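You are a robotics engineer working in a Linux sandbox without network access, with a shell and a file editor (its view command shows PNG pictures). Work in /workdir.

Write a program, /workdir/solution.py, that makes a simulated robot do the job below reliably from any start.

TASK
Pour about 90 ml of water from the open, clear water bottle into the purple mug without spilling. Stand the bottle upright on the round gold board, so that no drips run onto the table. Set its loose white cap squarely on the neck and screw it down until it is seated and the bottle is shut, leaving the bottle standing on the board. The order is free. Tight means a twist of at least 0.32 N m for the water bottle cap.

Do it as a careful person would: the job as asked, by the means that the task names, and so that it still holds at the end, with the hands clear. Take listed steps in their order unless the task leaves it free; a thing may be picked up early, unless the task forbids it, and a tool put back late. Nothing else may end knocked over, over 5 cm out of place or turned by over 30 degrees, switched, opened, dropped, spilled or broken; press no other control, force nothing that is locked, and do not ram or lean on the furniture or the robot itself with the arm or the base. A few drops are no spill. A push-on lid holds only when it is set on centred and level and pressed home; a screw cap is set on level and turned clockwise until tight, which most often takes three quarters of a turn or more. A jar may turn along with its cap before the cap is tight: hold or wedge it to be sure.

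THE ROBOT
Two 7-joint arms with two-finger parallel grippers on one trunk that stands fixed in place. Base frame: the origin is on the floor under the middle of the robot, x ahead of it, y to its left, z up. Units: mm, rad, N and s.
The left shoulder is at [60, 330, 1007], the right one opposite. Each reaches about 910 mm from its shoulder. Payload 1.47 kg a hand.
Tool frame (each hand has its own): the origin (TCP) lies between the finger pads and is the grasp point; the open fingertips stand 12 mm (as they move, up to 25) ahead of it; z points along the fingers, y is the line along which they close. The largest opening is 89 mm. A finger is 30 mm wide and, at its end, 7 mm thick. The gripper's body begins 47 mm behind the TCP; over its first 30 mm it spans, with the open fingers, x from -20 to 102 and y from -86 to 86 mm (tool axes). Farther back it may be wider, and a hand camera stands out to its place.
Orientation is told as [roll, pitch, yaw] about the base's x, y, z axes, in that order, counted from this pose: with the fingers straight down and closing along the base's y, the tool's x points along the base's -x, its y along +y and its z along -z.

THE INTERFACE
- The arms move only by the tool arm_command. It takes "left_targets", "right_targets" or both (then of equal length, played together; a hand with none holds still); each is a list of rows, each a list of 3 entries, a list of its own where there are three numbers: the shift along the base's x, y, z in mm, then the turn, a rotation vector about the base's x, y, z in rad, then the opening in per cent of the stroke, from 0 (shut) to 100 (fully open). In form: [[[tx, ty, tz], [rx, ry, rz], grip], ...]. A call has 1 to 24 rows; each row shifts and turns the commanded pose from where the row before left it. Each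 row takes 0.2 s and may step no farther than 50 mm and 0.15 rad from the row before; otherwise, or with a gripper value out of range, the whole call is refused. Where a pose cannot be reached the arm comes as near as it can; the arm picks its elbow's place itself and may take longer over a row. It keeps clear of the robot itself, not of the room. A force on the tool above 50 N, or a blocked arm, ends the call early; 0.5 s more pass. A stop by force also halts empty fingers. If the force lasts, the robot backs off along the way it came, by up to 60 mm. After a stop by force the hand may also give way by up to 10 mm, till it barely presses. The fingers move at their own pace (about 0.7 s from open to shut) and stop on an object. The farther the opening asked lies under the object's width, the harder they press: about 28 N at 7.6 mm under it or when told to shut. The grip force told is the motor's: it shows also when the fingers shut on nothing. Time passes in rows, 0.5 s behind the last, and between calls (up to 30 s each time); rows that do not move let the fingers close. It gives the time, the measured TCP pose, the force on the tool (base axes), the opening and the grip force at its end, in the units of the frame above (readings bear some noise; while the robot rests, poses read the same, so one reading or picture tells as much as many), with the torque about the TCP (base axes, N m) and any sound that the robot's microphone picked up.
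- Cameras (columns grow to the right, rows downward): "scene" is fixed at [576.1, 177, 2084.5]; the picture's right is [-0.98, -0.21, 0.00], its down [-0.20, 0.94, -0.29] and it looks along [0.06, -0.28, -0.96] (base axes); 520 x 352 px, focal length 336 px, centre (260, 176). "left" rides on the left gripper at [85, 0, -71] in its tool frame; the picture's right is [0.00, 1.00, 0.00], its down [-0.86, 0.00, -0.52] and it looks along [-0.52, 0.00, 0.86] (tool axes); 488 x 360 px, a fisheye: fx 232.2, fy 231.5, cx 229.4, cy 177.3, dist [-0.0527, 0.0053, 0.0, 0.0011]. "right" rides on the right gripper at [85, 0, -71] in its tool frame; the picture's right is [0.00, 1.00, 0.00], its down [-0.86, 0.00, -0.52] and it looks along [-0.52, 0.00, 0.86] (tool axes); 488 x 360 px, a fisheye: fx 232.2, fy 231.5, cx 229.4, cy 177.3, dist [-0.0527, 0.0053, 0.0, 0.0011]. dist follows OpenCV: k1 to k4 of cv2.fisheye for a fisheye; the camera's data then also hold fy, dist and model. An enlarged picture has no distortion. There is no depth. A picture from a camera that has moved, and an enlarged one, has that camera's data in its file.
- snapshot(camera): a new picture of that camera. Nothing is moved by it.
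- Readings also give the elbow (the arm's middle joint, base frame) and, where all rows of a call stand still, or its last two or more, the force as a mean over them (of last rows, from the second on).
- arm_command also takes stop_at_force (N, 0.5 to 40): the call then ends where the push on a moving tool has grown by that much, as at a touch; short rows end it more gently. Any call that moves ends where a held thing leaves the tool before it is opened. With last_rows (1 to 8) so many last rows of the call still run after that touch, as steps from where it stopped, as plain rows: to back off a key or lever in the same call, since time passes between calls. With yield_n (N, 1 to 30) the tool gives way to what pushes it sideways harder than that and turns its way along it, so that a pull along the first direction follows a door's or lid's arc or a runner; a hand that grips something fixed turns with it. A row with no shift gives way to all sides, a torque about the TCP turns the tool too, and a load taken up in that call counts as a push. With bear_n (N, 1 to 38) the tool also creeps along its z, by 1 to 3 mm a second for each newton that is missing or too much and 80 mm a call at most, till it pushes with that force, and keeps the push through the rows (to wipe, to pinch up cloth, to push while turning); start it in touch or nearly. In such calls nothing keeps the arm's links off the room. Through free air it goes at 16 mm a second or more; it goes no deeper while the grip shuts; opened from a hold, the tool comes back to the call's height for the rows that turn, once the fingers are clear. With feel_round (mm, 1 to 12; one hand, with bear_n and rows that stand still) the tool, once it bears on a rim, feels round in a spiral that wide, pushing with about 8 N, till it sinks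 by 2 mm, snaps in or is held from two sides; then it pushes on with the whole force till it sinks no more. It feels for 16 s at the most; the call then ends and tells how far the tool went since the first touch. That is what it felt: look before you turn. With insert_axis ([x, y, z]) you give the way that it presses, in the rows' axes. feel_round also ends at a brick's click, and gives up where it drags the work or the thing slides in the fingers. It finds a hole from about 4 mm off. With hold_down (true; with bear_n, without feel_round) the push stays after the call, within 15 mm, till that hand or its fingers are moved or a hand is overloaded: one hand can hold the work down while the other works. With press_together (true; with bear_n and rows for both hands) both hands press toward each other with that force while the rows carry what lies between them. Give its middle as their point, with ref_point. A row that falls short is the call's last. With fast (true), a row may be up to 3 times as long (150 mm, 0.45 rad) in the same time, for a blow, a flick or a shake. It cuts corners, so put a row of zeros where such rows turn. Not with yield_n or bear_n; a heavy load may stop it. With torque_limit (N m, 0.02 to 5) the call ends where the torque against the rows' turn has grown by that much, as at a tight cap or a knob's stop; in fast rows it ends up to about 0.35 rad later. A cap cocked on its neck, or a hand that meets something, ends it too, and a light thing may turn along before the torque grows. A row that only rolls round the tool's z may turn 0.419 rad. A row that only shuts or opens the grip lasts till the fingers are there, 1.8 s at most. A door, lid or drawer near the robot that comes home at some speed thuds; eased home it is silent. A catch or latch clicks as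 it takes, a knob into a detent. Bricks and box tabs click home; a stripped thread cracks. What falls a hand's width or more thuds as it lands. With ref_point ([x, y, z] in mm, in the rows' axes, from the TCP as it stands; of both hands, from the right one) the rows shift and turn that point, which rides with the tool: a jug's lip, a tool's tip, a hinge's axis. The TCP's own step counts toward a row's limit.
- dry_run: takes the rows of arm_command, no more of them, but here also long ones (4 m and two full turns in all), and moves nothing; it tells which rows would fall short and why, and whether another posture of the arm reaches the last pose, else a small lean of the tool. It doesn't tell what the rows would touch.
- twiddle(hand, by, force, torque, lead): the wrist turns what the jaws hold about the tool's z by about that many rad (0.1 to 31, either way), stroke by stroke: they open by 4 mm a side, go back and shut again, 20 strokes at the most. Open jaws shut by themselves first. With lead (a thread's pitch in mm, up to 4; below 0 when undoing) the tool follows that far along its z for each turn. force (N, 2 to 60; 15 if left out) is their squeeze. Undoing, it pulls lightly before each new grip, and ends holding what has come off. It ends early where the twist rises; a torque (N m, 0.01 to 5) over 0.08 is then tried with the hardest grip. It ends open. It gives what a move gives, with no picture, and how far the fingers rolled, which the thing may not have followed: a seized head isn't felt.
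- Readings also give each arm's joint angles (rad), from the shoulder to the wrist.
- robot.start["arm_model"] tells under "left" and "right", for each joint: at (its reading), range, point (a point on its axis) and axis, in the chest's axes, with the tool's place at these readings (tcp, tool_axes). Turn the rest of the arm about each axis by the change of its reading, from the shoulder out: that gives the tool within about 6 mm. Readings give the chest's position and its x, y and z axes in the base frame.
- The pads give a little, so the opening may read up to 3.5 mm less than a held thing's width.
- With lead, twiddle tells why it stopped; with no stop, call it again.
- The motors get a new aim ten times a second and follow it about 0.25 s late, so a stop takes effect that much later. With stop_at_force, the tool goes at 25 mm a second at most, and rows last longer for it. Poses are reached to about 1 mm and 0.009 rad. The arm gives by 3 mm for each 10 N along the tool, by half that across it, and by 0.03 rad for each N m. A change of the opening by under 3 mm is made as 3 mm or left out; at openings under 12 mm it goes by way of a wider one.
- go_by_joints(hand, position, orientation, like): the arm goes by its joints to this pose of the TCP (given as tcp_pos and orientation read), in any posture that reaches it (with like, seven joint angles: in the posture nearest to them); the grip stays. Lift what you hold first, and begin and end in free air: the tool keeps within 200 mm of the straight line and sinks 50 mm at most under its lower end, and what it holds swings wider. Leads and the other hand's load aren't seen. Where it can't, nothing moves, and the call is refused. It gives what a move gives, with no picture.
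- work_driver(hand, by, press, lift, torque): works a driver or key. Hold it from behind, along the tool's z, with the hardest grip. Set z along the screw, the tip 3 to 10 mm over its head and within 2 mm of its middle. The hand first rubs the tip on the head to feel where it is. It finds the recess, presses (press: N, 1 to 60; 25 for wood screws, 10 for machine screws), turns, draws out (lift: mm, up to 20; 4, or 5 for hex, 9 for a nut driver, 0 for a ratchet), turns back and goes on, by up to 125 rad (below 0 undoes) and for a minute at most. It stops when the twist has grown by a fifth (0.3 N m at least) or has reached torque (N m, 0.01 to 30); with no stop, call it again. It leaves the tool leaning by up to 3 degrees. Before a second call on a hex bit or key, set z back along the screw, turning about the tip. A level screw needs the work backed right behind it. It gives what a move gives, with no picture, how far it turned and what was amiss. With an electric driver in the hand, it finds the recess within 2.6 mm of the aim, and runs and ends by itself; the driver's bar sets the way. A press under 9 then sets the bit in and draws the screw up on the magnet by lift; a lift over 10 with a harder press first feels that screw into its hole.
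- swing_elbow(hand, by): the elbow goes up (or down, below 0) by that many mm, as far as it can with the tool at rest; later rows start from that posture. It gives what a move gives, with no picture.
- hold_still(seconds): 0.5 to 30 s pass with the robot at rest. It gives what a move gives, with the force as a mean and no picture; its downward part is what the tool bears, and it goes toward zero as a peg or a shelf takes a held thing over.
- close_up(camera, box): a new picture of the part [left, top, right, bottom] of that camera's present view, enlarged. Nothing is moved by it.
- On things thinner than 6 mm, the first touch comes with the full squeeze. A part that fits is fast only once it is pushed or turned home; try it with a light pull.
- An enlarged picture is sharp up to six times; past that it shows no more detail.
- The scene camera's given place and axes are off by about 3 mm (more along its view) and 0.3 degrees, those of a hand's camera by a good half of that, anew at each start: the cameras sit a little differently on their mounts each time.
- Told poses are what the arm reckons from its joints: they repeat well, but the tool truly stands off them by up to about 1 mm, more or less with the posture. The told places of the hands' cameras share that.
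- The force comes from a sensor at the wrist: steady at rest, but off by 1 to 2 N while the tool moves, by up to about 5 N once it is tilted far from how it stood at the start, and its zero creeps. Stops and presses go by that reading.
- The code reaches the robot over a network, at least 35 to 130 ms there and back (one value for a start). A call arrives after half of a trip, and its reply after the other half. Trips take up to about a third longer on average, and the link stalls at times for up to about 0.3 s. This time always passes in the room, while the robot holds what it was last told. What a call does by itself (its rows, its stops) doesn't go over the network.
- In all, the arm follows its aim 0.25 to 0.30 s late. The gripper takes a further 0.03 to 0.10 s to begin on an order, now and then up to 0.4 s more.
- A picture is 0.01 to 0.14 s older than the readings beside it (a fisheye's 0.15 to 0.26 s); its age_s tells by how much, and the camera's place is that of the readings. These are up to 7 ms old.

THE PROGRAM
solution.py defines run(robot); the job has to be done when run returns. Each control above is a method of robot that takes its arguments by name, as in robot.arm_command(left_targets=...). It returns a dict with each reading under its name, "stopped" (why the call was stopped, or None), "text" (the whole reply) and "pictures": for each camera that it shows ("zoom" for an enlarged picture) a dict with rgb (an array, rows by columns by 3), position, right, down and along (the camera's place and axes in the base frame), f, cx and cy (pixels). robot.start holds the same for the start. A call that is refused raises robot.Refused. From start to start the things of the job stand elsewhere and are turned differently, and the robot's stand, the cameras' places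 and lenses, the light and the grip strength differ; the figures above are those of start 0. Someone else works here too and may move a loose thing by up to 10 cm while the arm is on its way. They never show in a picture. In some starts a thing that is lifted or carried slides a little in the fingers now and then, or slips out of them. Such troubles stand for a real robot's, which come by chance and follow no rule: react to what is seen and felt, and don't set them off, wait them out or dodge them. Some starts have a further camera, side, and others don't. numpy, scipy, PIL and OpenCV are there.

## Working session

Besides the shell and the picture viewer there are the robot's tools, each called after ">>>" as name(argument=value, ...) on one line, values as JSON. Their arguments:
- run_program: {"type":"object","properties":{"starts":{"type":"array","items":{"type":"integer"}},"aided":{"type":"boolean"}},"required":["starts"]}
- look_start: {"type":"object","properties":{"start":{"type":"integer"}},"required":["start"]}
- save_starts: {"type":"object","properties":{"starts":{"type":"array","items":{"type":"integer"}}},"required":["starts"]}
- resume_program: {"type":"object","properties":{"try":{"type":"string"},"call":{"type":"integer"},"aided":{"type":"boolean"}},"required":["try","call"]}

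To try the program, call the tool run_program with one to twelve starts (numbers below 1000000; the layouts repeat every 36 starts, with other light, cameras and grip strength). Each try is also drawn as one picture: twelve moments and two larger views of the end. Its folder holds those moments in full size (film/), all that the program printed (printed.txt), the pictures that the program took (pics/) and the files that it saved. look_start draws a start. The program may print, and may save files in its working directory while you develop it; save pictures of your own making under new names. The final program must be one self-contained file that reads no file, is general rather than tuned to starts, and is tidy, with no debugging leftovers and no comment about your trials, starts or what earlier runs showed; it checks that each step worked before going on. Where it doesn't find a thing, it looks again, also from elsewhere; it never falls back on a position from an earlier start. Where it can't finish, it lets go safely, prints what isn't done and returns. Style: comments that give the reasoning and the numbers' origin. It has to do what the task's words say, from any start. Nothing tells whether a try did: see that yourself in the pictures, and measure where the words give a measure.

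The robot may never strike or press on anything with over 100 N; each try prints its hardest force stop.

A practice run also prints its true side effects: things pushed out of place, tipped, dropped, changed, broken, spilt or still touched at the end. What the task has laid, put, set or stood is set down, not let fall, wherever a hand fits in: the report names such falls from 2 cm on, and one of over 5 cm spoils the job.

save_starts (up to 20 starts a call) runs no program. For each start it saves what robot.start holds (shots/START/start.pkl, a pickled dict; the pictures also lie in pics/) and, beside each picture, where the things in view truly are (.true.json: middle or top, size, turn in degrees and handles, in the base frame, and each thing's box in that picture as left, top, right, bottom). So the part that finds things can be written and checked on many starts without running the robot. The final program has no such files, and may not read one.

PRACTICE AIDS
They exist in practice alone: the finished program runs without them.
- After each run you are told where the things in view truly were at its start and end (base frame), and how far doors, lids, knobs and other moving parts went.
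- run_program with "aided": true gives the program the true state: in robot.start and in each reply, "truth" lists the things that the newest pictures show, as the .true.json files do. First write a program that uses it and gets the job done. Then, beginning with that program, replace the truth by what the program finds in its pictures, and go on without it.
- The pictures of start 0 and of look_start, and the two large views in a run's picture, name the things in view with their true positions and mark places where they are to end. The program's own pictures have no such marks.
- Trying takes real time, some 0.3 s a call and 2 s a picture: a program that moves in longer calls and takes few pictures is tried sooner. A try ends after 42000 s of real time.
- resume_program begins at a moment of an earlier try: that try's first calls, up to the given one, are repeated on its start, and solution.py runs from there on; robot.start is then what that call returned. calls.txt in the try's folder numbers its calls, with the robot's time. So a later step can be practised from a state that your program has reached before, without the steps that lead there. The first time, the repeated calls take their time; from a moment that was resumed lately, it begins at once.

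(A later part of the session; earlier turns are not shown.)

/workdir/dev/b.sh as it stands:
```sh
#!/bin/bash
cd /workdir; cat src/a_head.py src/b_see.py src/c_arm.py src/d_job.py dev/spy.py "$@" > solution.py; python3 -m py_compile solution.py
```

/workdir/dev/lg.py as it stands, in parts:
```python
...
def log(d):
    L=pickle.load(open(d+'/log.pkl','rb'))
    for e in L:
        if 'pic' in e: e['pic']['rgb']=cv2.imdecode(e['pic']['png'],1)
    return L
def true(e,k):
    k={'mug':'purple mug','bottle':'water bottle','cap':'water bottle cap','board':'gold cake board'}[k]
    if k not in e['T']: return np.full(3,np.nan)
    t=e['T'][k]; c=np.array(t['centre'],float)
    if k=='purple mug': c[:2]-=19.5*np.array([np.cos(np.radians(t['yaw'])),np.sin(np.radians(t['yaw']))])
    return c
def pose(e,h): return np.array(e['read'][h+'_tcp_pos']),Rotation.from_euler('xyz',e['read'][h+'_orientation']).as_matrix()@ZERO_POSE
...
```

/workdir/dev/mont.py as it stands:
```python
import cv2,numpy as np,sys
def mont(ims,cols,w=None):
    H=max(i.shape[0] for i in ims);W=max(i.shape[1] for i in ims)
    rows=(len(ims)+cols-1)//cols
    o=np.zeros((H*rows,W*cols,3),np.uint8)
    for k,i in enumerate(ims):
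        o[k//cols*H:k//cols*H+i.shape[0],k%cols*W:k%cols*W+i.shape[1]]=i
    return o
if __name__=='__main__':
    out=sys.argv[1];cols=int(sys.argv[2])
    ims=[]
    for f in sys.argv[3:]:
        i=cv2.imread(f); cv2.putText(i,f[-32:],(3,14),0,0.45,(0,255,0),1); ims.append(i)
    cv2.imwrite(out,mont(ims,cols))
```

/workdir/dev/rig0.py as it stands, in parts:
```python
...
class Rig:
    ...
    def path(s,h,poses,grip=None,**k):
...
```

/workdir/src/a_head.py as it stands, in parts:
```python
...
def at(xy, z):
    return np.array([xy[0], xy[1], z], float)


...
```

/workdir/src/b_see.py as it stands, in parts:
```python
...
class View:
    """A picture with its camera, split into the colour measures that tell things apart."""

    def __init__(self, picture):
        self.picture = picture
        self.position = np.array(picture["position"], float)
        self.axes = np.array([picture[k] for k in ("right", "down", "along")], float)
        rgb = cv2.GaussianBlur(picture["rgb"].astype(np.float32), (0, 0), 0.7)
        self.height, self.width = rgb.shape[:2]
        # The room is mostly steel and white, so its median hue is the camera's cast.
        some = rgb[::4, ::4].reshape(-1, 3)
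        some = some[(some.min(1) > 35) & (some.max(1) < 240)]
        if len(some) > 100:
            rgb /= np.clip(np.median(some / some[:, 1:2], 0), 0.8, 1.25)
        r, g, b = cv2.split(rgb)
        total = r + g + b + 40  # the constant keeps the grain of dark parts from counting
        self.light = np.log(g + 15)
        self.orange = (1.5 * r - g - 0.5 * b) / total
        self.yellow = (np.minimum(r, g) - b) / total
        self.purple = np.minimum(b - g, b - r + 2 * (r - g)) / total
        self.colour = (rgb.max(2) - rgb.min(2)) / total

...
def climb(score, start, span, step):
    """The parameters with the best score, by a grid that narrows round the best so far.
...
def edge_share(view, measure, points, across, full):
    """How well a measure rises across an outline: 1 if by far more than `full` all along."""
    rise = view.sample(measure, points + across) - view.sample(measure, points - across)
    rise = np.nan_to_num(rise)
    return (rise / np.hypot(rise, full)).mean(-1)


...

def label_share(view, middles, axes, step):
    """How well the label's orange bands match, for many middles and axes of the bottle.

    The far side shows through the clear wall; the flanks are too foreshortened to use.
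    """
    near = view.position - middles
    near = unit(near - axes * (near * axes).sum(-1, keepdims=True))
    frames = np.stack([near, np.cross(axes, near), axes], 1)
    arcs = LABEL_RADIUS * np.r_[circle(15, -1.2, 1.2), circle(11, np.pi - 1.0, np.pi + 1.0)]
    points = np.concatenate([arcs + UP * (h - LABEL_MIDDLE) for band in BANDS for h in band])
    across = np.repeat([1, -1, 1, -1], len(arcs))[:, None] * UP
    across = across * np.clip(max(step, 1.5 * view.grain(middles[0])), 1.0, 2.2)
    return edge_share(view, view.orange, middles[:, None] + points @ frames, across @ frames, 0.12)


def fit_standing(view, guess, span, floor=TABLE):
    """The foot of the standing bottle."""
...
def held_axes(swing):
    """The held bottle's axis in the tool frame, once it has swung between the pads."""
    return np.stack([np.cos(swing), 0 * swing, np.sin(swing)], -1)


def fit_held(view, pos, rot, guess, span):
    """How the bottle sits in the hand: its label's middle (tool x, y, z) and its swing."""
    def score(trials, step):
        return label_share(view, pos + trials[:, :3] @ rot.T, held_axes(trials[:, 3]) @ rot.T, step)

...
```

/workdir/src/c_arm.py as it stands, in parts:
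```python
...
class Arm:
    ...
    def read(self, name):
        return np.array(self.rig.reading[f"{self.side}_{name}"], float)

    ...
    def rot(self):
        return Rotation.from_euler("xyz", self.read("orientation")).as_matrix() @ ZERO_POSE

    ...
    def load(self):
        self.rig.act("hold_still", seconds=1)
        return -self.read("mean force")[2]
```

```bash
cd /workdir; python3 - <<'E'
s=open('src/b_see.py').read()
s=s.replace('''    def __init__(self, picture):
        self.picture = picture
        self.position = np.array(picture["position"], float)
        self.axes = np.array([picture[k] for k in ("right", "down", "along")], float)
''','''    def __init__(self, picture, placing=None):
        self.picture = picture
        self.position, self.axes = placing or (
            np.array(picture["position"]), np.array([picture[k] for k in ("right", "down", "along")]))
''')
s=s.replace('''def label_share(view, middles, axes, step):
    """How well the label's orange bands match, for many middles and axes of the bottle.

    The far side shows through the clear wall; the flanks are too foreshortened to use.
    """''','''def fit_fingers(view, pos, rot, gap):
    """By how much the open fingers seem shifted (tool axes): the error of the camera's place.

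    Four edges of each black finger stand out: the pad's front and lower edge, and the
    front and outer edge of the finger's flank, which is 7 mm thick.
    """
    x, y, z = 14.6, gap / 2 + 0.4, 10.0
    edges = [((12, y, z), (-12, y, z), (0, 0, 2)), ((-x, y, z - 3), (-x, y, -22), (-2, 0, 0)),
             ((x, y + 1, z), (x, y + 6, z), (0.6, 0, 0.8)), ((x, y + 7.1, z - 2), (x, y + 7.1, -3), (0, 1, 0))]
    points = np.concatenate([np.linspace(a, b, 8) for a, b, _ in edges])
    across = np.repeat([outward for _, _, outward in edges], 8, 0)
    points, across = (np.r_[v, v * [1, -1, 1]] for v in (points, across))

    def score(trials, step):
        return edge_share(view, view.light, pos + (points + trials[:, None]) @ rot.T,
                          across @ rot.T * max(step, 0.6), 0.8)

    return climb(score, [0, 0, 0], [7.5] * 3, [1.5] * 3)


def label_share(view, middles, axes, step, held=False):
    """How well the label's orange bands match, for many middles and axes of the bottle.

    The far side shows through the clear wall; the flanks are too foreshortened to use.
    With the bottle in the hand, the gripper's body hides the lower band's near side.
    """''')
s=s.replace('''    across = across * np.clip(max(step''','''    if held:
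        seen = (points[:, 2] > 0) | (points[:, 0] < 0)
        points, across = points[seen], across[seen]
    across = across * np.clip(max(step''')
s=s.replace("held_axes(trials[:, 3]) @ rot.T, step)","held_axes(trials[:, 3]) @ rot.T, step, True)")
open('src/b_see.py','w').write(s)
E
cat > dev/t5.py <<'E'
import sys; sys.path.insert(0,'/workdir/dev')
import lg
from lg import *
M0=np.array([85,0,-71.])
def calib(s,h):
    st=pickle.load(open(f'shots/{s}/start.pkl','rb')); p,R=pose({'read':st},h); v=View(st['pictures'][h]); ax=v.axes@R; v.position=p+R@M0
    d,q=fit_fingers(v,p,R,88.8); return M0-d,ax
def view(e,h,c):
    p,R=pose(e,h); return View(e['pic'],(p+R@c[0],c[1]@R.T))
if __name__=='__main__':
 Ls={s:log(f'runs/012_start{s}') for s in (36,1,2,4)}
 for rad in (32.5,32,31.5):
  lg.LABEL_RADIUS=rad; print(rad)
  for s,L in Ls.items():
    c=calib(s,'right'); errs=[]; o=''
    for i,e in enumerate(L):
        if e['name']=='snapshot' and ('grasp_bottle' in e['stack'] or 'check_hold' in e['stack']):
            v=view(e,'right',c); p,R=pose(e,'right'); B=true(e,'bottle'); t=np.r_[R.T@(B-p)+[19.3,0,0],0]
            if 'bottle_is_there' in e['stack']:
                f,q=fit_standing(v,B,20); o+=f' stand {R.T@(f-at(B,900))} {q:.2f}'; continue
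            h2,q2=fit_held(v,p,R,[0,0,-4,0],[25,2.5,17,.25]); errs.append(np.r_[(h2-t)*[1,1,1,57],q2*10])
    print(s,np.mean(errs,0),np.std(errs,0),o)
E
python3 dev/t5.py
```

```text
32.5
36 [-1.8  0.4  1.2 -0.8  5.7] [0.2 0.3 0.3 0.4 0.4]  stand [-0.  -1.5 -0.2] 0.42 stand [ 0.  -0.8 -0.8] 0.60
1 [-2.5  0.1  2.  -1.1  5.2] [0.7 0.6 0.7 0.4 0.4]  stand [0.  0.2 0.2] 0.44 stand [ 0.   0.5 -0.9] 0.59
2 [-3.2  0.5  2.4 -0.6  5.7] [0.4 0.6 0.4 0.3 0.3]  stand [-0.  -0.  -0.5] 0.42 stand [-0.  -0.4 -1.1] 0.59
4 [-1.7  0.3  0.5 -0.8  5. ] [0.6 0.3 0.7 0.2 0.3]  stand [ 0.  -0.1 -0.1] 0.53 stand [-0.   0.1  4. ] 0.61
32
36 [-1.1  0.4  0.6 -1.3  5.8] [0.3 0.3 0.4 0.4 0.4]  stand [-0.  -1.6 -0.4] 0.40 stand [ 0.  -0.8 -1.2] 0.60
1 [-1.7  0.1  1.3 -1.6  5.3] [0.9 0.6 0.8 0.5 0.4]  stand [-0.   0.1 -0.2] 0.41 stand [ 0.   0.6 -1.4] 0.59
2 [-2.6  0.5  1.8 -1.2  5.8] [0.5 0.6 0.4 0.3 0.3]  stand [-0.   0.1 -0.8] 0.41 stand [-0.  -0.5 -1.8] 0.59
4 [-1.2  0.2  0.1 -1.3  5.1] [0.5 0.3 0.5 0.3 0.3]  stand [ 0.  -0.5 -0.1] 0.49 stand [-0.   0.1  3.6] 0.58
31.5
36 [-0.4  0.4 -0.1 -1.9  5.9] [0.3 0.3 0.2 0.4 0.4]  stand [-0.  -1.5 -0.7] 0.36 stand [ 0.  -0.9 -1.6] 0.59
1 [-1.2  0.1  0.9 -2.3  5.4] [0.9 0.6 0.9 0.6 0.4]  stand [-0.   0.2 -0.5] 0.37 stand [ 0.   0.6 -1.9] 0.59
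2 [-1.9  0.6  1.3 -1.8  6. ] [0.4 0.6 0.4 0.3 0.3]  stand [-0.   0.1 -1.1] 0.38 stand [-0.  -0.3 -2.1] 0.59
4 [-0.5  0.2 -0.5 -1.9  5.2] [0.5 0.3 0.3 0.3 0.3]  stand [ 0.  -0.5 -0.6] 0.43 stand [-0.  -0.2  3. ] 0.54
```

```bash
cd /workdir && ls && wc -l src/*.py dev/*.py && cat src/a_head.py && cat src/b_see.py
```

```text
__pycache__
dev
pics
runs
shots
solution.py
src
start0
   62 src/a_head.py
  240 src/b_see.py
  134 src/c_arm.py
  306 src/d_job.py
   43 dev/base0.py
   42 dev/e1.py
   31 dev/e2.py
   47 dev/e3.py
   12 dev/e4.py
   21 dev/e5.py
   22 dev/e6.py
   50 dev/e7.py
   36 dev/e8.py
    9 dev/k1.py
   14 dev/k2.py
   14 dev/k3.py
   20 dev/lay.py
   27 dev/lg.py
   14 dev/mont.py
    7 dev/p1.py
   16 dev/p2.py
   17 dev/p3.py
   50 dev/rig0.py
   31 dev/spy.py
   23 dev/t1.py
   16 dev/t2.py
   25 dev/t3.py
   32 dev/t4.py
   22 dev/t5.py
    8 dev/tab.py
   19 dev/u.py
   10 dev/v1.py
   19 dev/v2.py
   11 dev/v3.py
   10 dev/v4.py
   24 dev/v5.py
   15 dev/v6.py
   17 dev/x1.py
 1516 total
"""Pour 90 ml from the bottle into the mug, cap the bottle, stand it on the board.

The right hand holds the bottle from the side throughout; the left hand brings the
cap. Things are found by matching their round edges in the pictures, and are looked
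at again just before they are touched. Units: mm, rad, N, s, ml.
"""
import warnings

import cv2
import numpy as np
from scipy.spatial.transform import Rotation

UP = np.array([0.0, 0.0, 1.0])

# Sizes of the work place and of the things, as measured. Heights count from the foot.
TABLE = 900.0
BOARD_RADIUS, BOARD_THICK = 120.0, 3.0
MUG_HEIGHT, MUG_INNER, MUG_OUTER = 91.0, 34.6, 38.7
MUG_FLOOR = 6.0
HANDLE_REACH, HANDLE_TOP = 77.0, 82.0
CAP_RADIUS, CAP_HEIGHT = 16.0, 14.0
BOTTLE_HEIGHT, NECK_RADIUS, LABEL_RADIUS = 211.5, 13.5, 32.5
BANDS = ((104.5, 109.0), (141.1, 145.5))  # the label's two orange bands, from and to
LABEL_MIDDLE = 125.0


class Trouble(Exception):
    """The job cannot go on; the text tells why."""


# ---------------------------------------------------------------- geometry

def unit(v):
    return np.asarray(v, float) / np.linalg.norm(v, axis=-1, keepdims=True)


def at(xy, z):
    return np.array([xy[0], xy[1], z], float)


def apart(a, b):
    """Distance as seen from above."""
    return float(np.hypot(a[0] - b[0], a[1] - b[1]))


def turned(vector):
    return Rotation.from_rotvec(vector).as_matrix()


def turn_of(matrix):
    return Rotation.from_matrix(matrix).as_rotvec()


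def facing(yaw, pitch=0.0, roll=0.0):
    """Tool axes (columns): fingers along yaw, pitched down, then rolled to the right.

    With neither pitch nor roll the fingers lie level and the camera is on top.
    """
    level = np.array([[0.0, 0.0, 1.0], [0.0, -1.0, 0.0], [1.0, 0.0, 0.0]])
    return Rotation.from_euler("ZYX", [yaw, pitch, roll]).as_matrix() @ level


# ---------------------------------------------------------------- pictures

# Every place of the table that either arm can reach, in cells of 4 mm.
CELL = 4.0
PLAN = np.stack(np.meshgrid(np.arange(240, 1040, CELL), np.arange(-700, 540, CELL)), -1)


class View:
    """A picture with its camera, split into the colour measures that tell things apart."""

    def __init__(self, picture, placing=None):
        self.picture = picture
        self.position, self.axes = placing or (
            np.array(picture["position"]), np.array([picture[k] for k in ("right", "down", "along")]))
        rgb = cv2.GaussianBlur(picture["rgb"].astype(np.float32), (0, 0), 0.7)
        self.height, self.width = rgb.shape[:2]
        # The room is mostly steel and white, so its median hue is the camera's cast.
        some = rgb[::4, ::4].reshape(-1, 3)
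        some = some[(some.min(1) > 35) & (some.max(1) < 240)]
        if len(some) > 100:
            rgb /= np.clip(np.median(some / some[:, 1:2], 0), 0.8, 1.25)
        r, g, b = cv2.split(rgb)
        total = r + g + b + 40  # the constant keeps the grain of dark parts from counting
        self.light = np.log(g + 15)
        self.orange = (1.5 * r - g - 0.5 * b) / total
        self.yellow = (np.minimum(r, g) - b) / total
        self.purple = np.minimum(b - g, b - r + 2 * (r - g)) / total
        self.colour = (rgb.max(2) - rgb.min(2)) / total

    def project(self, points):
        """Pixel places of base-frame points; far off the picture for points behind it."""
        p = self.picture
        x, y, z = np.moveaxis((points - self.position) @ self.axes.T, -1, 0)
        if p.get("model") == "fisheye":
            off = np.hypot(x, y) + 1e-9
            t = np.arctan2(off, z)
            scale = t * np.polyval([*p["dist"][::-1], 1.0], t * t) / off
        else:
            scale = 1 / np.maximum(z, 1e-6)
        scale = np.where(z > 1, scale, 1e3)
        return np.stack([p["cx"] + p["f"] * x * scale,
                         p["cy"] + p.get("fy", p["f"]) * y * scale], -1)

    def sample(self, measure, points):
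        """A measure's values at base-frame points; NaN outside the picture."""
        uv = np.clip(self.project(points) - 0.5, -9, 9999).astype(np.float32)
        uv = uv.reshape(len(points), -1, 2)
        return cv2.remap(measure, uv, None, cv2.INTER_LINEAR,
                         borderValue=np.nan).reshape(points.shape[:-1])

    def plan(self, measure, z, shift=0.0):
        """A measure laid onto the level plane at height z."""
        return self.sample(measure, np.dstack([PLAN + shift, np.full(PLAN.shape[:2], z)]))

    def grain(self, point):
        """The size of a pixel at a point."""
        return np.linalg.norm(point - self.position) / self.picture["f"]

    def shows(self, point, margin=8):
        u, v = self.project(point)
        return margin < u < self.width - margin and margin < v < self.height - margin


def ring_mean(plan, inner, outer):
    """At each cell, the plan's mean over a ring around it."""
    n = int(outer / CELL) + 1
    radius = CELL * np.hypot(*np.mgrid[-n:n + 1, -n:n + 1])
    kernel = ((radius >= inner) & (radius <= outer)).astype(np.float32)
    return cv2.filter2D(plan, -1, kernel / kernel.sum(), borderType=cv2.BORDER_REPLICATE)


def board_map(view):
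    """High where a yellow disc of the board's size ends all round."""
    yellow = np.clip(np.nan_to_num(view.plan(view.yellow, TABLE + BOARD_THICK)) / 0.12, 0, 1)
    return (ring_mean(yellow, 0, BOARD_RADIUS)
            - ring_mean(yellow, BOARD_RADIUS + 4, BOARD_RADIUS + 30))


def mug_map(view):
    """High where a purple disc lies inside a lighter ring at the height of the rim."""
    z = TABLE + MUG_HEIGHT
    purple = ring_mean(np.nan_to_num(view.plan(view.purple, z)), 0, 28)
    light = np.nan_to_num(view.plan(view.light, z), nan=3.0)
    rim = ring_mean(light, MUG_INNER, MUG_OUTER) - ring_mean(light, 0, 30)
    return np.clip(purple / 0.1, 0, 1) * np.clip(rim, 0, 1.5)


def bottle_map(view):
    """High where two orange bands face the camera with no orange between them.

    The clear bottle itself hardly shows; eggs and the board are orange all through.
    """
    toward = np.arctan2(*np.moveaxis(view.position[:2] - PLAN, -1, 0)[::-1])
    scores = []
    for angle in (-0.9, -0.45, 0.0, 0.45, 0.9):
        shift = LABEL_RADIUS * np.dstack([np.cos(toward + angle), np.sin(toward + angle)])
        low, high, lower_field, upper_field = (
            view.plan(view.orange, TABLE + h, shift)
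            for h in (np.mean(BANDS[0]), np.mean(BANDS[1]), 117.0, 133.0))
        contrast = np.minimum(low, high) - np.maximum(lower_field, upper_field)
        scores.append(np.clip(np.nan_to_num(contrast) / 0.15, -0.5, 1))
    return np.mean(scores, 0)


def cap_map(view):
    """High where a colourless spot of the cap's size is lighter than all around it.

    Two of the eight sides may fail: there the camera sees the cap's own wall.
    """
    z = TABLE + CAP_HEIGHT
    top = ring_mean(np.nan_to_num(view.plan(view.light, z)), 0, 12)
    around = [view.plan(view.light, z, (CAP_RADIUS + 6) * np.array([np.cos(a), np.sin(a)]))
              for a in np.arange(8) * np.pi / 4]
    contrast = np.sort(np.nan_to_num(top - np.array(around)), 0)[2]
    colour = ring_mean(np.nan_to_num(view.plan(view.colour, z)), 0, 12)
    return np.clip(contrast, 0, 0.6) * (colour < 0.06)


def peaks(score, least, count):
    """The best few places of a map that score at least so much."""
    score, found = score.copy(), []
    while len(found) < count and score.max() >= least:
        found.append(PLAN.reshape(-1, 2)[score.argmax()])
        score[np.linalg.norm(PLAN - found[-1], axis=-1) < 35] = -1
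    return found


def climb(score, start, span, step):
    """The parameters with the best score, by a grid that narrows round the best so far.

    score(trials, step) rates many trials at once. It is told the grid's step, so that
    it can look for edges loosely at first and sharply at the end.
    """
    best, span, step = (np.array(v, float) for v in (start, span, step))
    for _ in range(5):
        ticks = [s * np.arange(-n, n + 1) for s, n in zip(step, np.ceil(span / step - 0.01))]
        trials = best + np.stack(np.meshgrid(*ticks), -1).reshape(-1, len(best))
        scores = score(trials, step[0])
        best, span, step = trials[scores.argmax()], np.minimum(span, 1.5 * step), step / 2
    return best, float(scores.max())


def edge_share(view, measure, points, across, full):
    """How well a measure rises across an outline: 1 if by far more than `full` all along."""
    rise = view.sample(measure, points + across) - view.sample(measure, points - across)
    rise = np.nan_to_num(rise)
    return (rise / np.hypot(rise, full)).mean(-1)


def circle(count, first=0.0, last=2 * np.pi):
    angles = first + (np.arange(count) + 0.5) / count * (last - first)
    return np.stack([np.cos(angles), np.sin(angles), 0 * angles], -1)


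def fit_circle(view, measure, guess, span, radius, rise):
    """The middle of a level circle across which a measure rises outward, and the match."""
    ring, finest = circle(60), max(1.0, 1.5 * view.grain(guess))

    def score(trials, step):
        middles = np.c_[trials, np.full(len(trials), guess[2])][:, None]
        return edge_share(view, measure, middles + radius * ring, ring * max(step, finest), rise)

    xy, quality = climb(score, guess[:2], [span, span], [3, 3])
    return at(xy, guess[2]), quality


def fit_rim(view, guess, span):
    """The middle of the mug's rim, which is white round the purple inside."""
    rim, quality = fit_circle(view, view.light, at(guess, TABLE + MUG_HEIGHT), span, MUG_INNER, 0.6)
    inside = view.sample(view.purple, rim + 25 * circle(30)[None])
    return rim, quality * (np.mean(inside > 0.03) > 0.4)


def fit_cap(view, guess, span):
    """The middle of the lying cap's top, which is lighter than its wall and the table."""
    return fit_circle(view, -view.light, at(guess, TABLE + CAP_HEIGHT), span, CAP_RADIUS - 0.3, 0.15)


def fit_fingers(view, pos, rot, gap):
    """By how much the open fingers seem shifted (tool axes): the error of the camera's place.

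    Four edges of each black finger stand out: the pad's front and lower edge, and the
    front and outer edge of the finger's flank, which is 7 mm thick.
    """
    x, y, z = 14.6, gap / 2 + 0.4, 10.0
    edges = [((12, y, z), (-12, y, z), (0, 0, 2)), ((-x, y, z - 3), (-x, y, -22), (-2, 0, 0)),
             ((x, y + 1, z), (x, y + 6, z), (0.6, 0, 0.8)), ((x, y + 7.1, z - 2), (x, y + 7.1, -3), (0, 1, 0))]
    points = np.concatenate([np.linspace(a, b, 8) for a, b, _ in edges])
    across = np.repeat([outward for _, _, outward in edges], 8, 0)
    points, across = (np.r_[v, v * [1, -1, 1]] for v in (points, across))

    def score(trials, step):
        return edge_share(view, view.light, pos + (points + trials[:, None]) @ rot.T,
                          across @ rot.T * max(step, 0.6), 0.8)

    return climb(score, [0, 0, 0], [7.5] * 3, [1.5] * 3)


def label_share(view, middles, axes, step, held=False):
    """How well the label's orange bands match, for many middles and axes of the bottle.

    The far side shows through the clear wall; the flanks are too foreshortened to use.
    With the bottle in the hand, the gripper's body hides the lower band's near side.
    """
    near = view.position - middles
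    near = unit(near - axes * (near * axes).sum(-1, keepdims=True))
    frames = np.stack([near, np.cross(axes, near), axes], 1)
    arcs = LABEL_RADIUS * np.r_[circle(15, -1.2, 1.2), circle(11, np.pi - 1.0, np.pi + 1.0)]
    points = np.concatenate([arcs + UP * (h - LABEL_MIDDLE) for band in BANDS for h in band])
    across = np.repeat([1, -1, 1, -1], len(arcs))[:, None] * UP
    if held:
        seen = (points[:, 2] > 0) | (points[:, 0] < 0)
        points, across = points[seen], across[seen]
    across = across * np.clip(max(step, 1.5 * view.grain(middles[0])), 1.0, 2.2)
    return edge_share(view, view.orange, middles[:, None] + points @ frames, across @ frames, 0.12)


def fit_standing(view, guess, span, floor=TABLE):
    """The foot of the standing bottle."""
    def score(trials, step):
        middles = np.c_[trials, np.full(len(trials), floor + LABEL_MIDDLE)]
        return label_share(view, middles, np.tile(UP, (len(trials), 1)), step)

    xy, quality = climb(score, guess[:2], [span, span], [2, 2])
    return at(xy, floor), quality


def held_axes(swing):
    """The held bottle's axis in the tool frame, once it has swung between the pads."""
    return np.stack([np.cos(swing), 0 * swing, np.sin(swing)], -1)


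def fit_held(view, pos, rot, guess, span):
    """How the bottle sits in the hand: its label's middle (tool x, y, z) and its swing."""
    def score(trials, step):
        return label_share(view, pos + trials[:, :3] @ rot.T, held_axes(trials[:, 3]) @ rot.T, step, True)

    return climb(score, guess, span, [2.5, 2.5, 2.5, 0.05])
```

```bash
cd /workdir && cat src/c_arm.py && cat dev/b.sh dev/spy.py dev/lg.py dev/x1.py
```

```text
# ---------------------------------------------------------------- the robot

# Roll, pitch and yaw are told from the pose with the fingers down and tool x to the rear.
ZERO_POSE = np.diag([-1.0, 1.0, -1.0])

# Joint angles that name the two postures. With level fingers the wrist is turned over,
# as its sixth joint would else hang 76 mm under the tool's axis and touch the table.
# The left arm's joints count the other way round, and both hands come from the right.
FROM_ABOVE = np.array([0.0, -0.3, 0.0, 1.5, 0.0, 1.7, 0.0])
FROM_SIDE = {"right": np.array([0.2, -0.5, -0.1, 2.5, 2.0, 0.8, -2.1]),
             "left": np.array([0.0, -0.5, 0.1, 2.5, -2.0, 0.8, 2.1])}

# The hand's outline in the tool frame: fingers, their links, the camera, then the wrist.
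HAND = np.array(
    [(x, y, 15) for x in (-15, 15) for y in (-50, 0, 50)]
    + [(x, y, z) for x in (-20, 20) for y in (-86, -45, 0, 45, 86) for z in (-47, -77)]
    + [(x, y, z) for x in (60, 102) for y in (-20, 20) for z in (-47, -77)]
    + [(x, y, z) for x, y, _ in 52 * circle(12) for z in range(-100, -321, -30)], float)


def room_for_hand(pos, rot, rim):
    """The gap between the hand and the mug, whichever way its handle points."""
    points = pos + HAND @ rot.T
    out, high = np.linalg.norm(points[:, :2] - rim[:2], axis=1), points[:, 2] - TABLE
    return min(np.maximum(out - MUG_OUTER, high - MUG_HEIGHT).min(),
               np.maximum(out - HANDLE_REACH, high - HANDLE_TOP).min())


class Rig:
    """The robot's calls, its newest readings, and the pictures since it last moved."""

    def __init__(self, robot):
        self.robot, self.reading, self.views = robot, robot.start, {}

    def act(self, name, **arguments):
        self.views = {}
        self.reading = getattr(self.robot, name)(**arguments)
        return self.reading

    def look(self, camera):
        if camera not in self.views:
            self.views[camera] = View(self.robot.snapshot(camera=camera)["pictures"][camera])
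        return self.views[camera]

    def look_closely(self, camera, point, radius):
        """An enlarged view of so much around a point, or the whole view if there is none."""
        view = self.look(camera)
        if not view.shows(point):
            return view
        (u, v), half = view.project(point), max(radius / view.grain(point), 30)
        box = np.clip([u - half, v - half, u + half, v + half], 0, [view.width, view.height] * 2)
        reply = self.robot.close_up(camera=camera, box=[int(b) for b in box])
        close = View(reply["pictures"]["zoom"])
        # Toward a fisheye's edge the straightened picture grows wide and coarse.
        return close if close.grain(point) < view.grain(point) else view


class Arm:
    def __init__(self, rig, side):
        self.rig, self.side, self.opening = rig, side, 100
        start = rig.reading
        self.shoulder = (np.array(start["chest position"])
                         + np.array(start["arm_model"][side]["point"][0]) @ start["chest axes"])

    def read(self, name):
        return np.array(self.rig.reading[f"{self.side}_{name}"], float)

    @property
    def pos(self):
        return self.read("tcp_pos")

    @property
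    def rot(self):
        return Rotation.from_euler("xyz", self.read("orientation")).as_matrix() @ ZERO_POSE

    def bearing(self, point):
        return float(np.arctan2(point[1] - self.shoulder[1], point[0] - self.shoulder[0]))

    def rows(self, poses, step, turn):
        """Rows that run straight from pose to pose, in steps no larger than given."""
        pos, rot, rows = self.pos, self.rot, []
        for next_pos, next_rot in poses:
            shift, spin = next_pos - pos, turn_of(next_rot @ rot.T)
            n = int(max(1, np.ceil(np.linalg.norm(shift) / step), np.ceil(np.linalg.norm(spin) / turn)))
            rows += [[(shift / n).tolist(), (spin / n).tolist(), self.opening]] * n
            pos, rot = next_pos, next_rot
        return rows

    def command(self, rows, **options):
        """Runs rows; returns why they were stopped, if they were."""
        for first in range(0, len(rows), 24):
            reply = self.rig.act("arm_command", **{self.side + "_targets": rows[first:first + 24]}, **options)
            if reply["stopped"]:
                return reply["stopped"]
        return None

    def reaches(self, *poses):
        reply = self.rig.robot.dry_run(**{self.side + "_targets": self.rows(poses, 4000, 4)})
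        return not any("fall short" in key for key in reply)

    def move(self, *poses, step=35, turn=0.12):
        """Goes through free air by way of these poses, and makes sure that it got there."""
        stopped = self.command(self.rows(poses, step, turn))
        if stopped:
            raise Trouble(f"the {self.side} arm was stopped: {stopped}")
        pos, rot = poses[-1]
        if np.linalg.norm(self.pos - pos) > 8 or np.linalg.norm(turn_of(rot @ self.rot.T)) > 0.06:
            raise Trouble(f"the {self.side} arm does not reach {pos.round()}")

    def shift(self, by, step=35):
        self.move((self.pos + by, self.rot), step=step)

    def touch(self, pos, rot, force):
        """Goes toward a pose at touching speed; tells whether it met something."""
        return self.command(self.rows([(pos, rot)], 4, 0.05), stop_at_force=force) is not None

    def change_posture(self, pos, rot, like):
        with warnings.catch_warnings():
            warnings.simplefilter("ignore")  # level fingers are at the angles' pole, which does no harm
            angles = Rotation.from_matrix(rot @ ZERO_POSE).as_euler("xyz")
        self.rig.act("go_by_joints", hand=self.side, position=pos.tolist(),
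                     orientation=angles.tolist(), like=like.tolist())

    def grip(self, opening):
        """Sets the fingers and returns the gap at which they came to rest."""
        self.opening = opening
        self.command([[[0, 0, 0], [0, 0, 0], opening]])
        return float(self.read("finger_gap"))

    def load(self):
        self.rig.act("hold_still", seconds=1)
        return -self.read("mean force")[2]


#!/bin/bash
cd /workdir; cat src/a_head.py src/b_see.py src/c_arm.py src/d_job.py dev/spy.py "$@" > solution.py; python3 -m py_compile solution.py


# ---- dev shim (never part of the final file)
import pickle, sys, copy, time
np.set_printoptions(precision=1, suppress=True, linewidth=200)
class Spy:
    def __init__(s, robot):
        s.r = robot; s.start = robot.start; s.Refused = robot.Refused; s.T = {}; s.log = []; s.last = robot.start; s.note(robot.start)
    def note(s, r):
        for t in r.get('truth') or []: s.T[t['name']] = t
        if 'left_tcp_pos' in r: s.last = r
    def true(s, k):
        k = {'mug': 'purple mug', 'bottle': 'water bottle', 'cap': 'water bottle cap', 'board': 'gold cake board'}[k]
        if k not in s.T: return np.full(3, np.nan)
        t = s.T[k]; c = np.array(t['centre'], float)
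        if k == 'purple mug': c[:2] -= 19.5 * np.array([np.cos(np.radians(t['yaw'])), np.sin(np.radians(t['yaw']))])
        return c
    def __getattr__(s, name):
        def call(**k):
            r = getattr(s.r, name)(**k); s.note(r)
            f = sys._getframe(1); stack = []
            while f and len(stack) < 7: stack.append(f.f_code.co_name); f = f.f_back
            e = dict(name=name, args=k, stack=stack, T=copy.deepcopy(s.T), t=s.last['t'], stopped=r.get('stopped'),
                     read={a: b for a, b in s.last.items() if a.startswith(('left', 'right'))})
            if name not in ('snapshot', 'close_up'): e['text'] = r['text']
            else:
                c = dict(list(r['pictures'].values())[0]); c['png'] = cv2.imencode('.png', c.pop('rgb'))[1]; e['pic'] = c
            s.log.append(e)
            return r
        return call
    def dump(s): pickle.dump(s.log, open('log.pkl', 'wb'))
import sys,glob,pickle,time,json,os
sys.path.insert(0,'/workdir/dev')
from mont import mont
exec(''.join(open(f'/workdir/src/{n}.py').read() for n in ('a_head','b_see','c_arm','d_job')))
np.set_printoptions(precision=1,suppress=True,linewidth=220)
def log(d):
    L=pickle.load(open(d+'/log.pkl','rb'))
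    for e in L:
        if 'pic' in e: e['pic']['rgb']=cv2.imdecode(e['pic']['png'],1)
    return L
def true(e,k):
    k={'mug':'purple mug','bottle':'water bottle','cap':'water bottle cap','board':'gold cake board'}[k]
    if k not in e['T']: return np.full(3,np.nan)
    t=e['T'][k]; c=np.array(t['centre'],float)
    if k=='purple mug': c[:2]-=19.5*np.array([np.cos(np.radians(t['yaw'])),np.sin(np.radians(t['yaw']))])
    return c
def pose(e,h): return np.array(e['read'][h+'_tcp_pos']),Rotation.from_euler('xyz',e['read'][h+'_orientation']).as_matrix()@ZERO_POSE
def bgr(e,txt=''):
    im=e['pic']['rgb'][:,:,::-1].copy(); cv2.putText(im,txt,(3,14),0,.5,(0,255,0),1); return im
if __name__=='__main__':
    L=log(sys.argv[1]); a,b=(int(x) for x in sys.argv[2:4]) if len(sys.argv)>3 else (0,999)
    for i,e in enumerate(L):
        if a<=i<=b:
            h='left' if 'left_targets' in e['args'] or e['args'].get('hand')=='left' or e['args'].get('camera')=='left' else 'right'
            p,R=pose(e,h); r=e['read']
            print(i,e['t'],e['name'][:8],e['args'].get('camera',h),'<'.join(s for s in e['stack'] if s not in('act','command','move','look','run','<module>'))[:50],p,np.array(r[h+'_ft_force']),r[h+'_finger_gap'],
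              'B',R.T@(true(e,'bottle')-p) if 'pic' in e else '',e['stopped'] or '')
def run(robot):
    S = Spy(robot); j = Job(S); t0=time.time()
    try:
        j.survey()
        print('err', *[(k, (p - S.true(k))[:2]) for k, p in (('board', j.board), ('mug', j.rim), ('cap', j.cap), ('bottle', j.foot))])
        j.take_bottle(); print('content', round(j.content), j.hold, j.bias, 't', S.last['t'])
        yaw = j.go_to_mug(); j.water_in_mug(yaw); print('mug', (j.rim - S.true('mug'))[:2])
        for want in (30, 60, 90, 120):
            tilt = np.interp(-(j.content - want), [-388, -364, -330, -291, -248, -205, -161, -120, -82, -49], np.arange(76, 95, 2)) + 1
            got = j.tip(yaw, tilt, 6); j.water_in_mug(yaw); print(round(tilt, 2), round(got, 2), j.hold*[1,1,1,57])
        j.tip(yaw, 70, 1) if 0 else None
        pk = j.peering(yaw); j.right.move((at(pk[0], CARRY), pk[1]), (at(pk[0], CARRY), facing(yaw)))
        p = at((620, 0), 1120); y = j.right.bearing(p) + .5
        j.right.move((p, facing(y)), (p, facing(y, 0, 1.2)), (p, facing(y, 0, 2.3)))
        j.rig.act('hold_still', seconds=12)
    except Trouble as e: print('TROUBLE', e)
    finally: S.dump()
```

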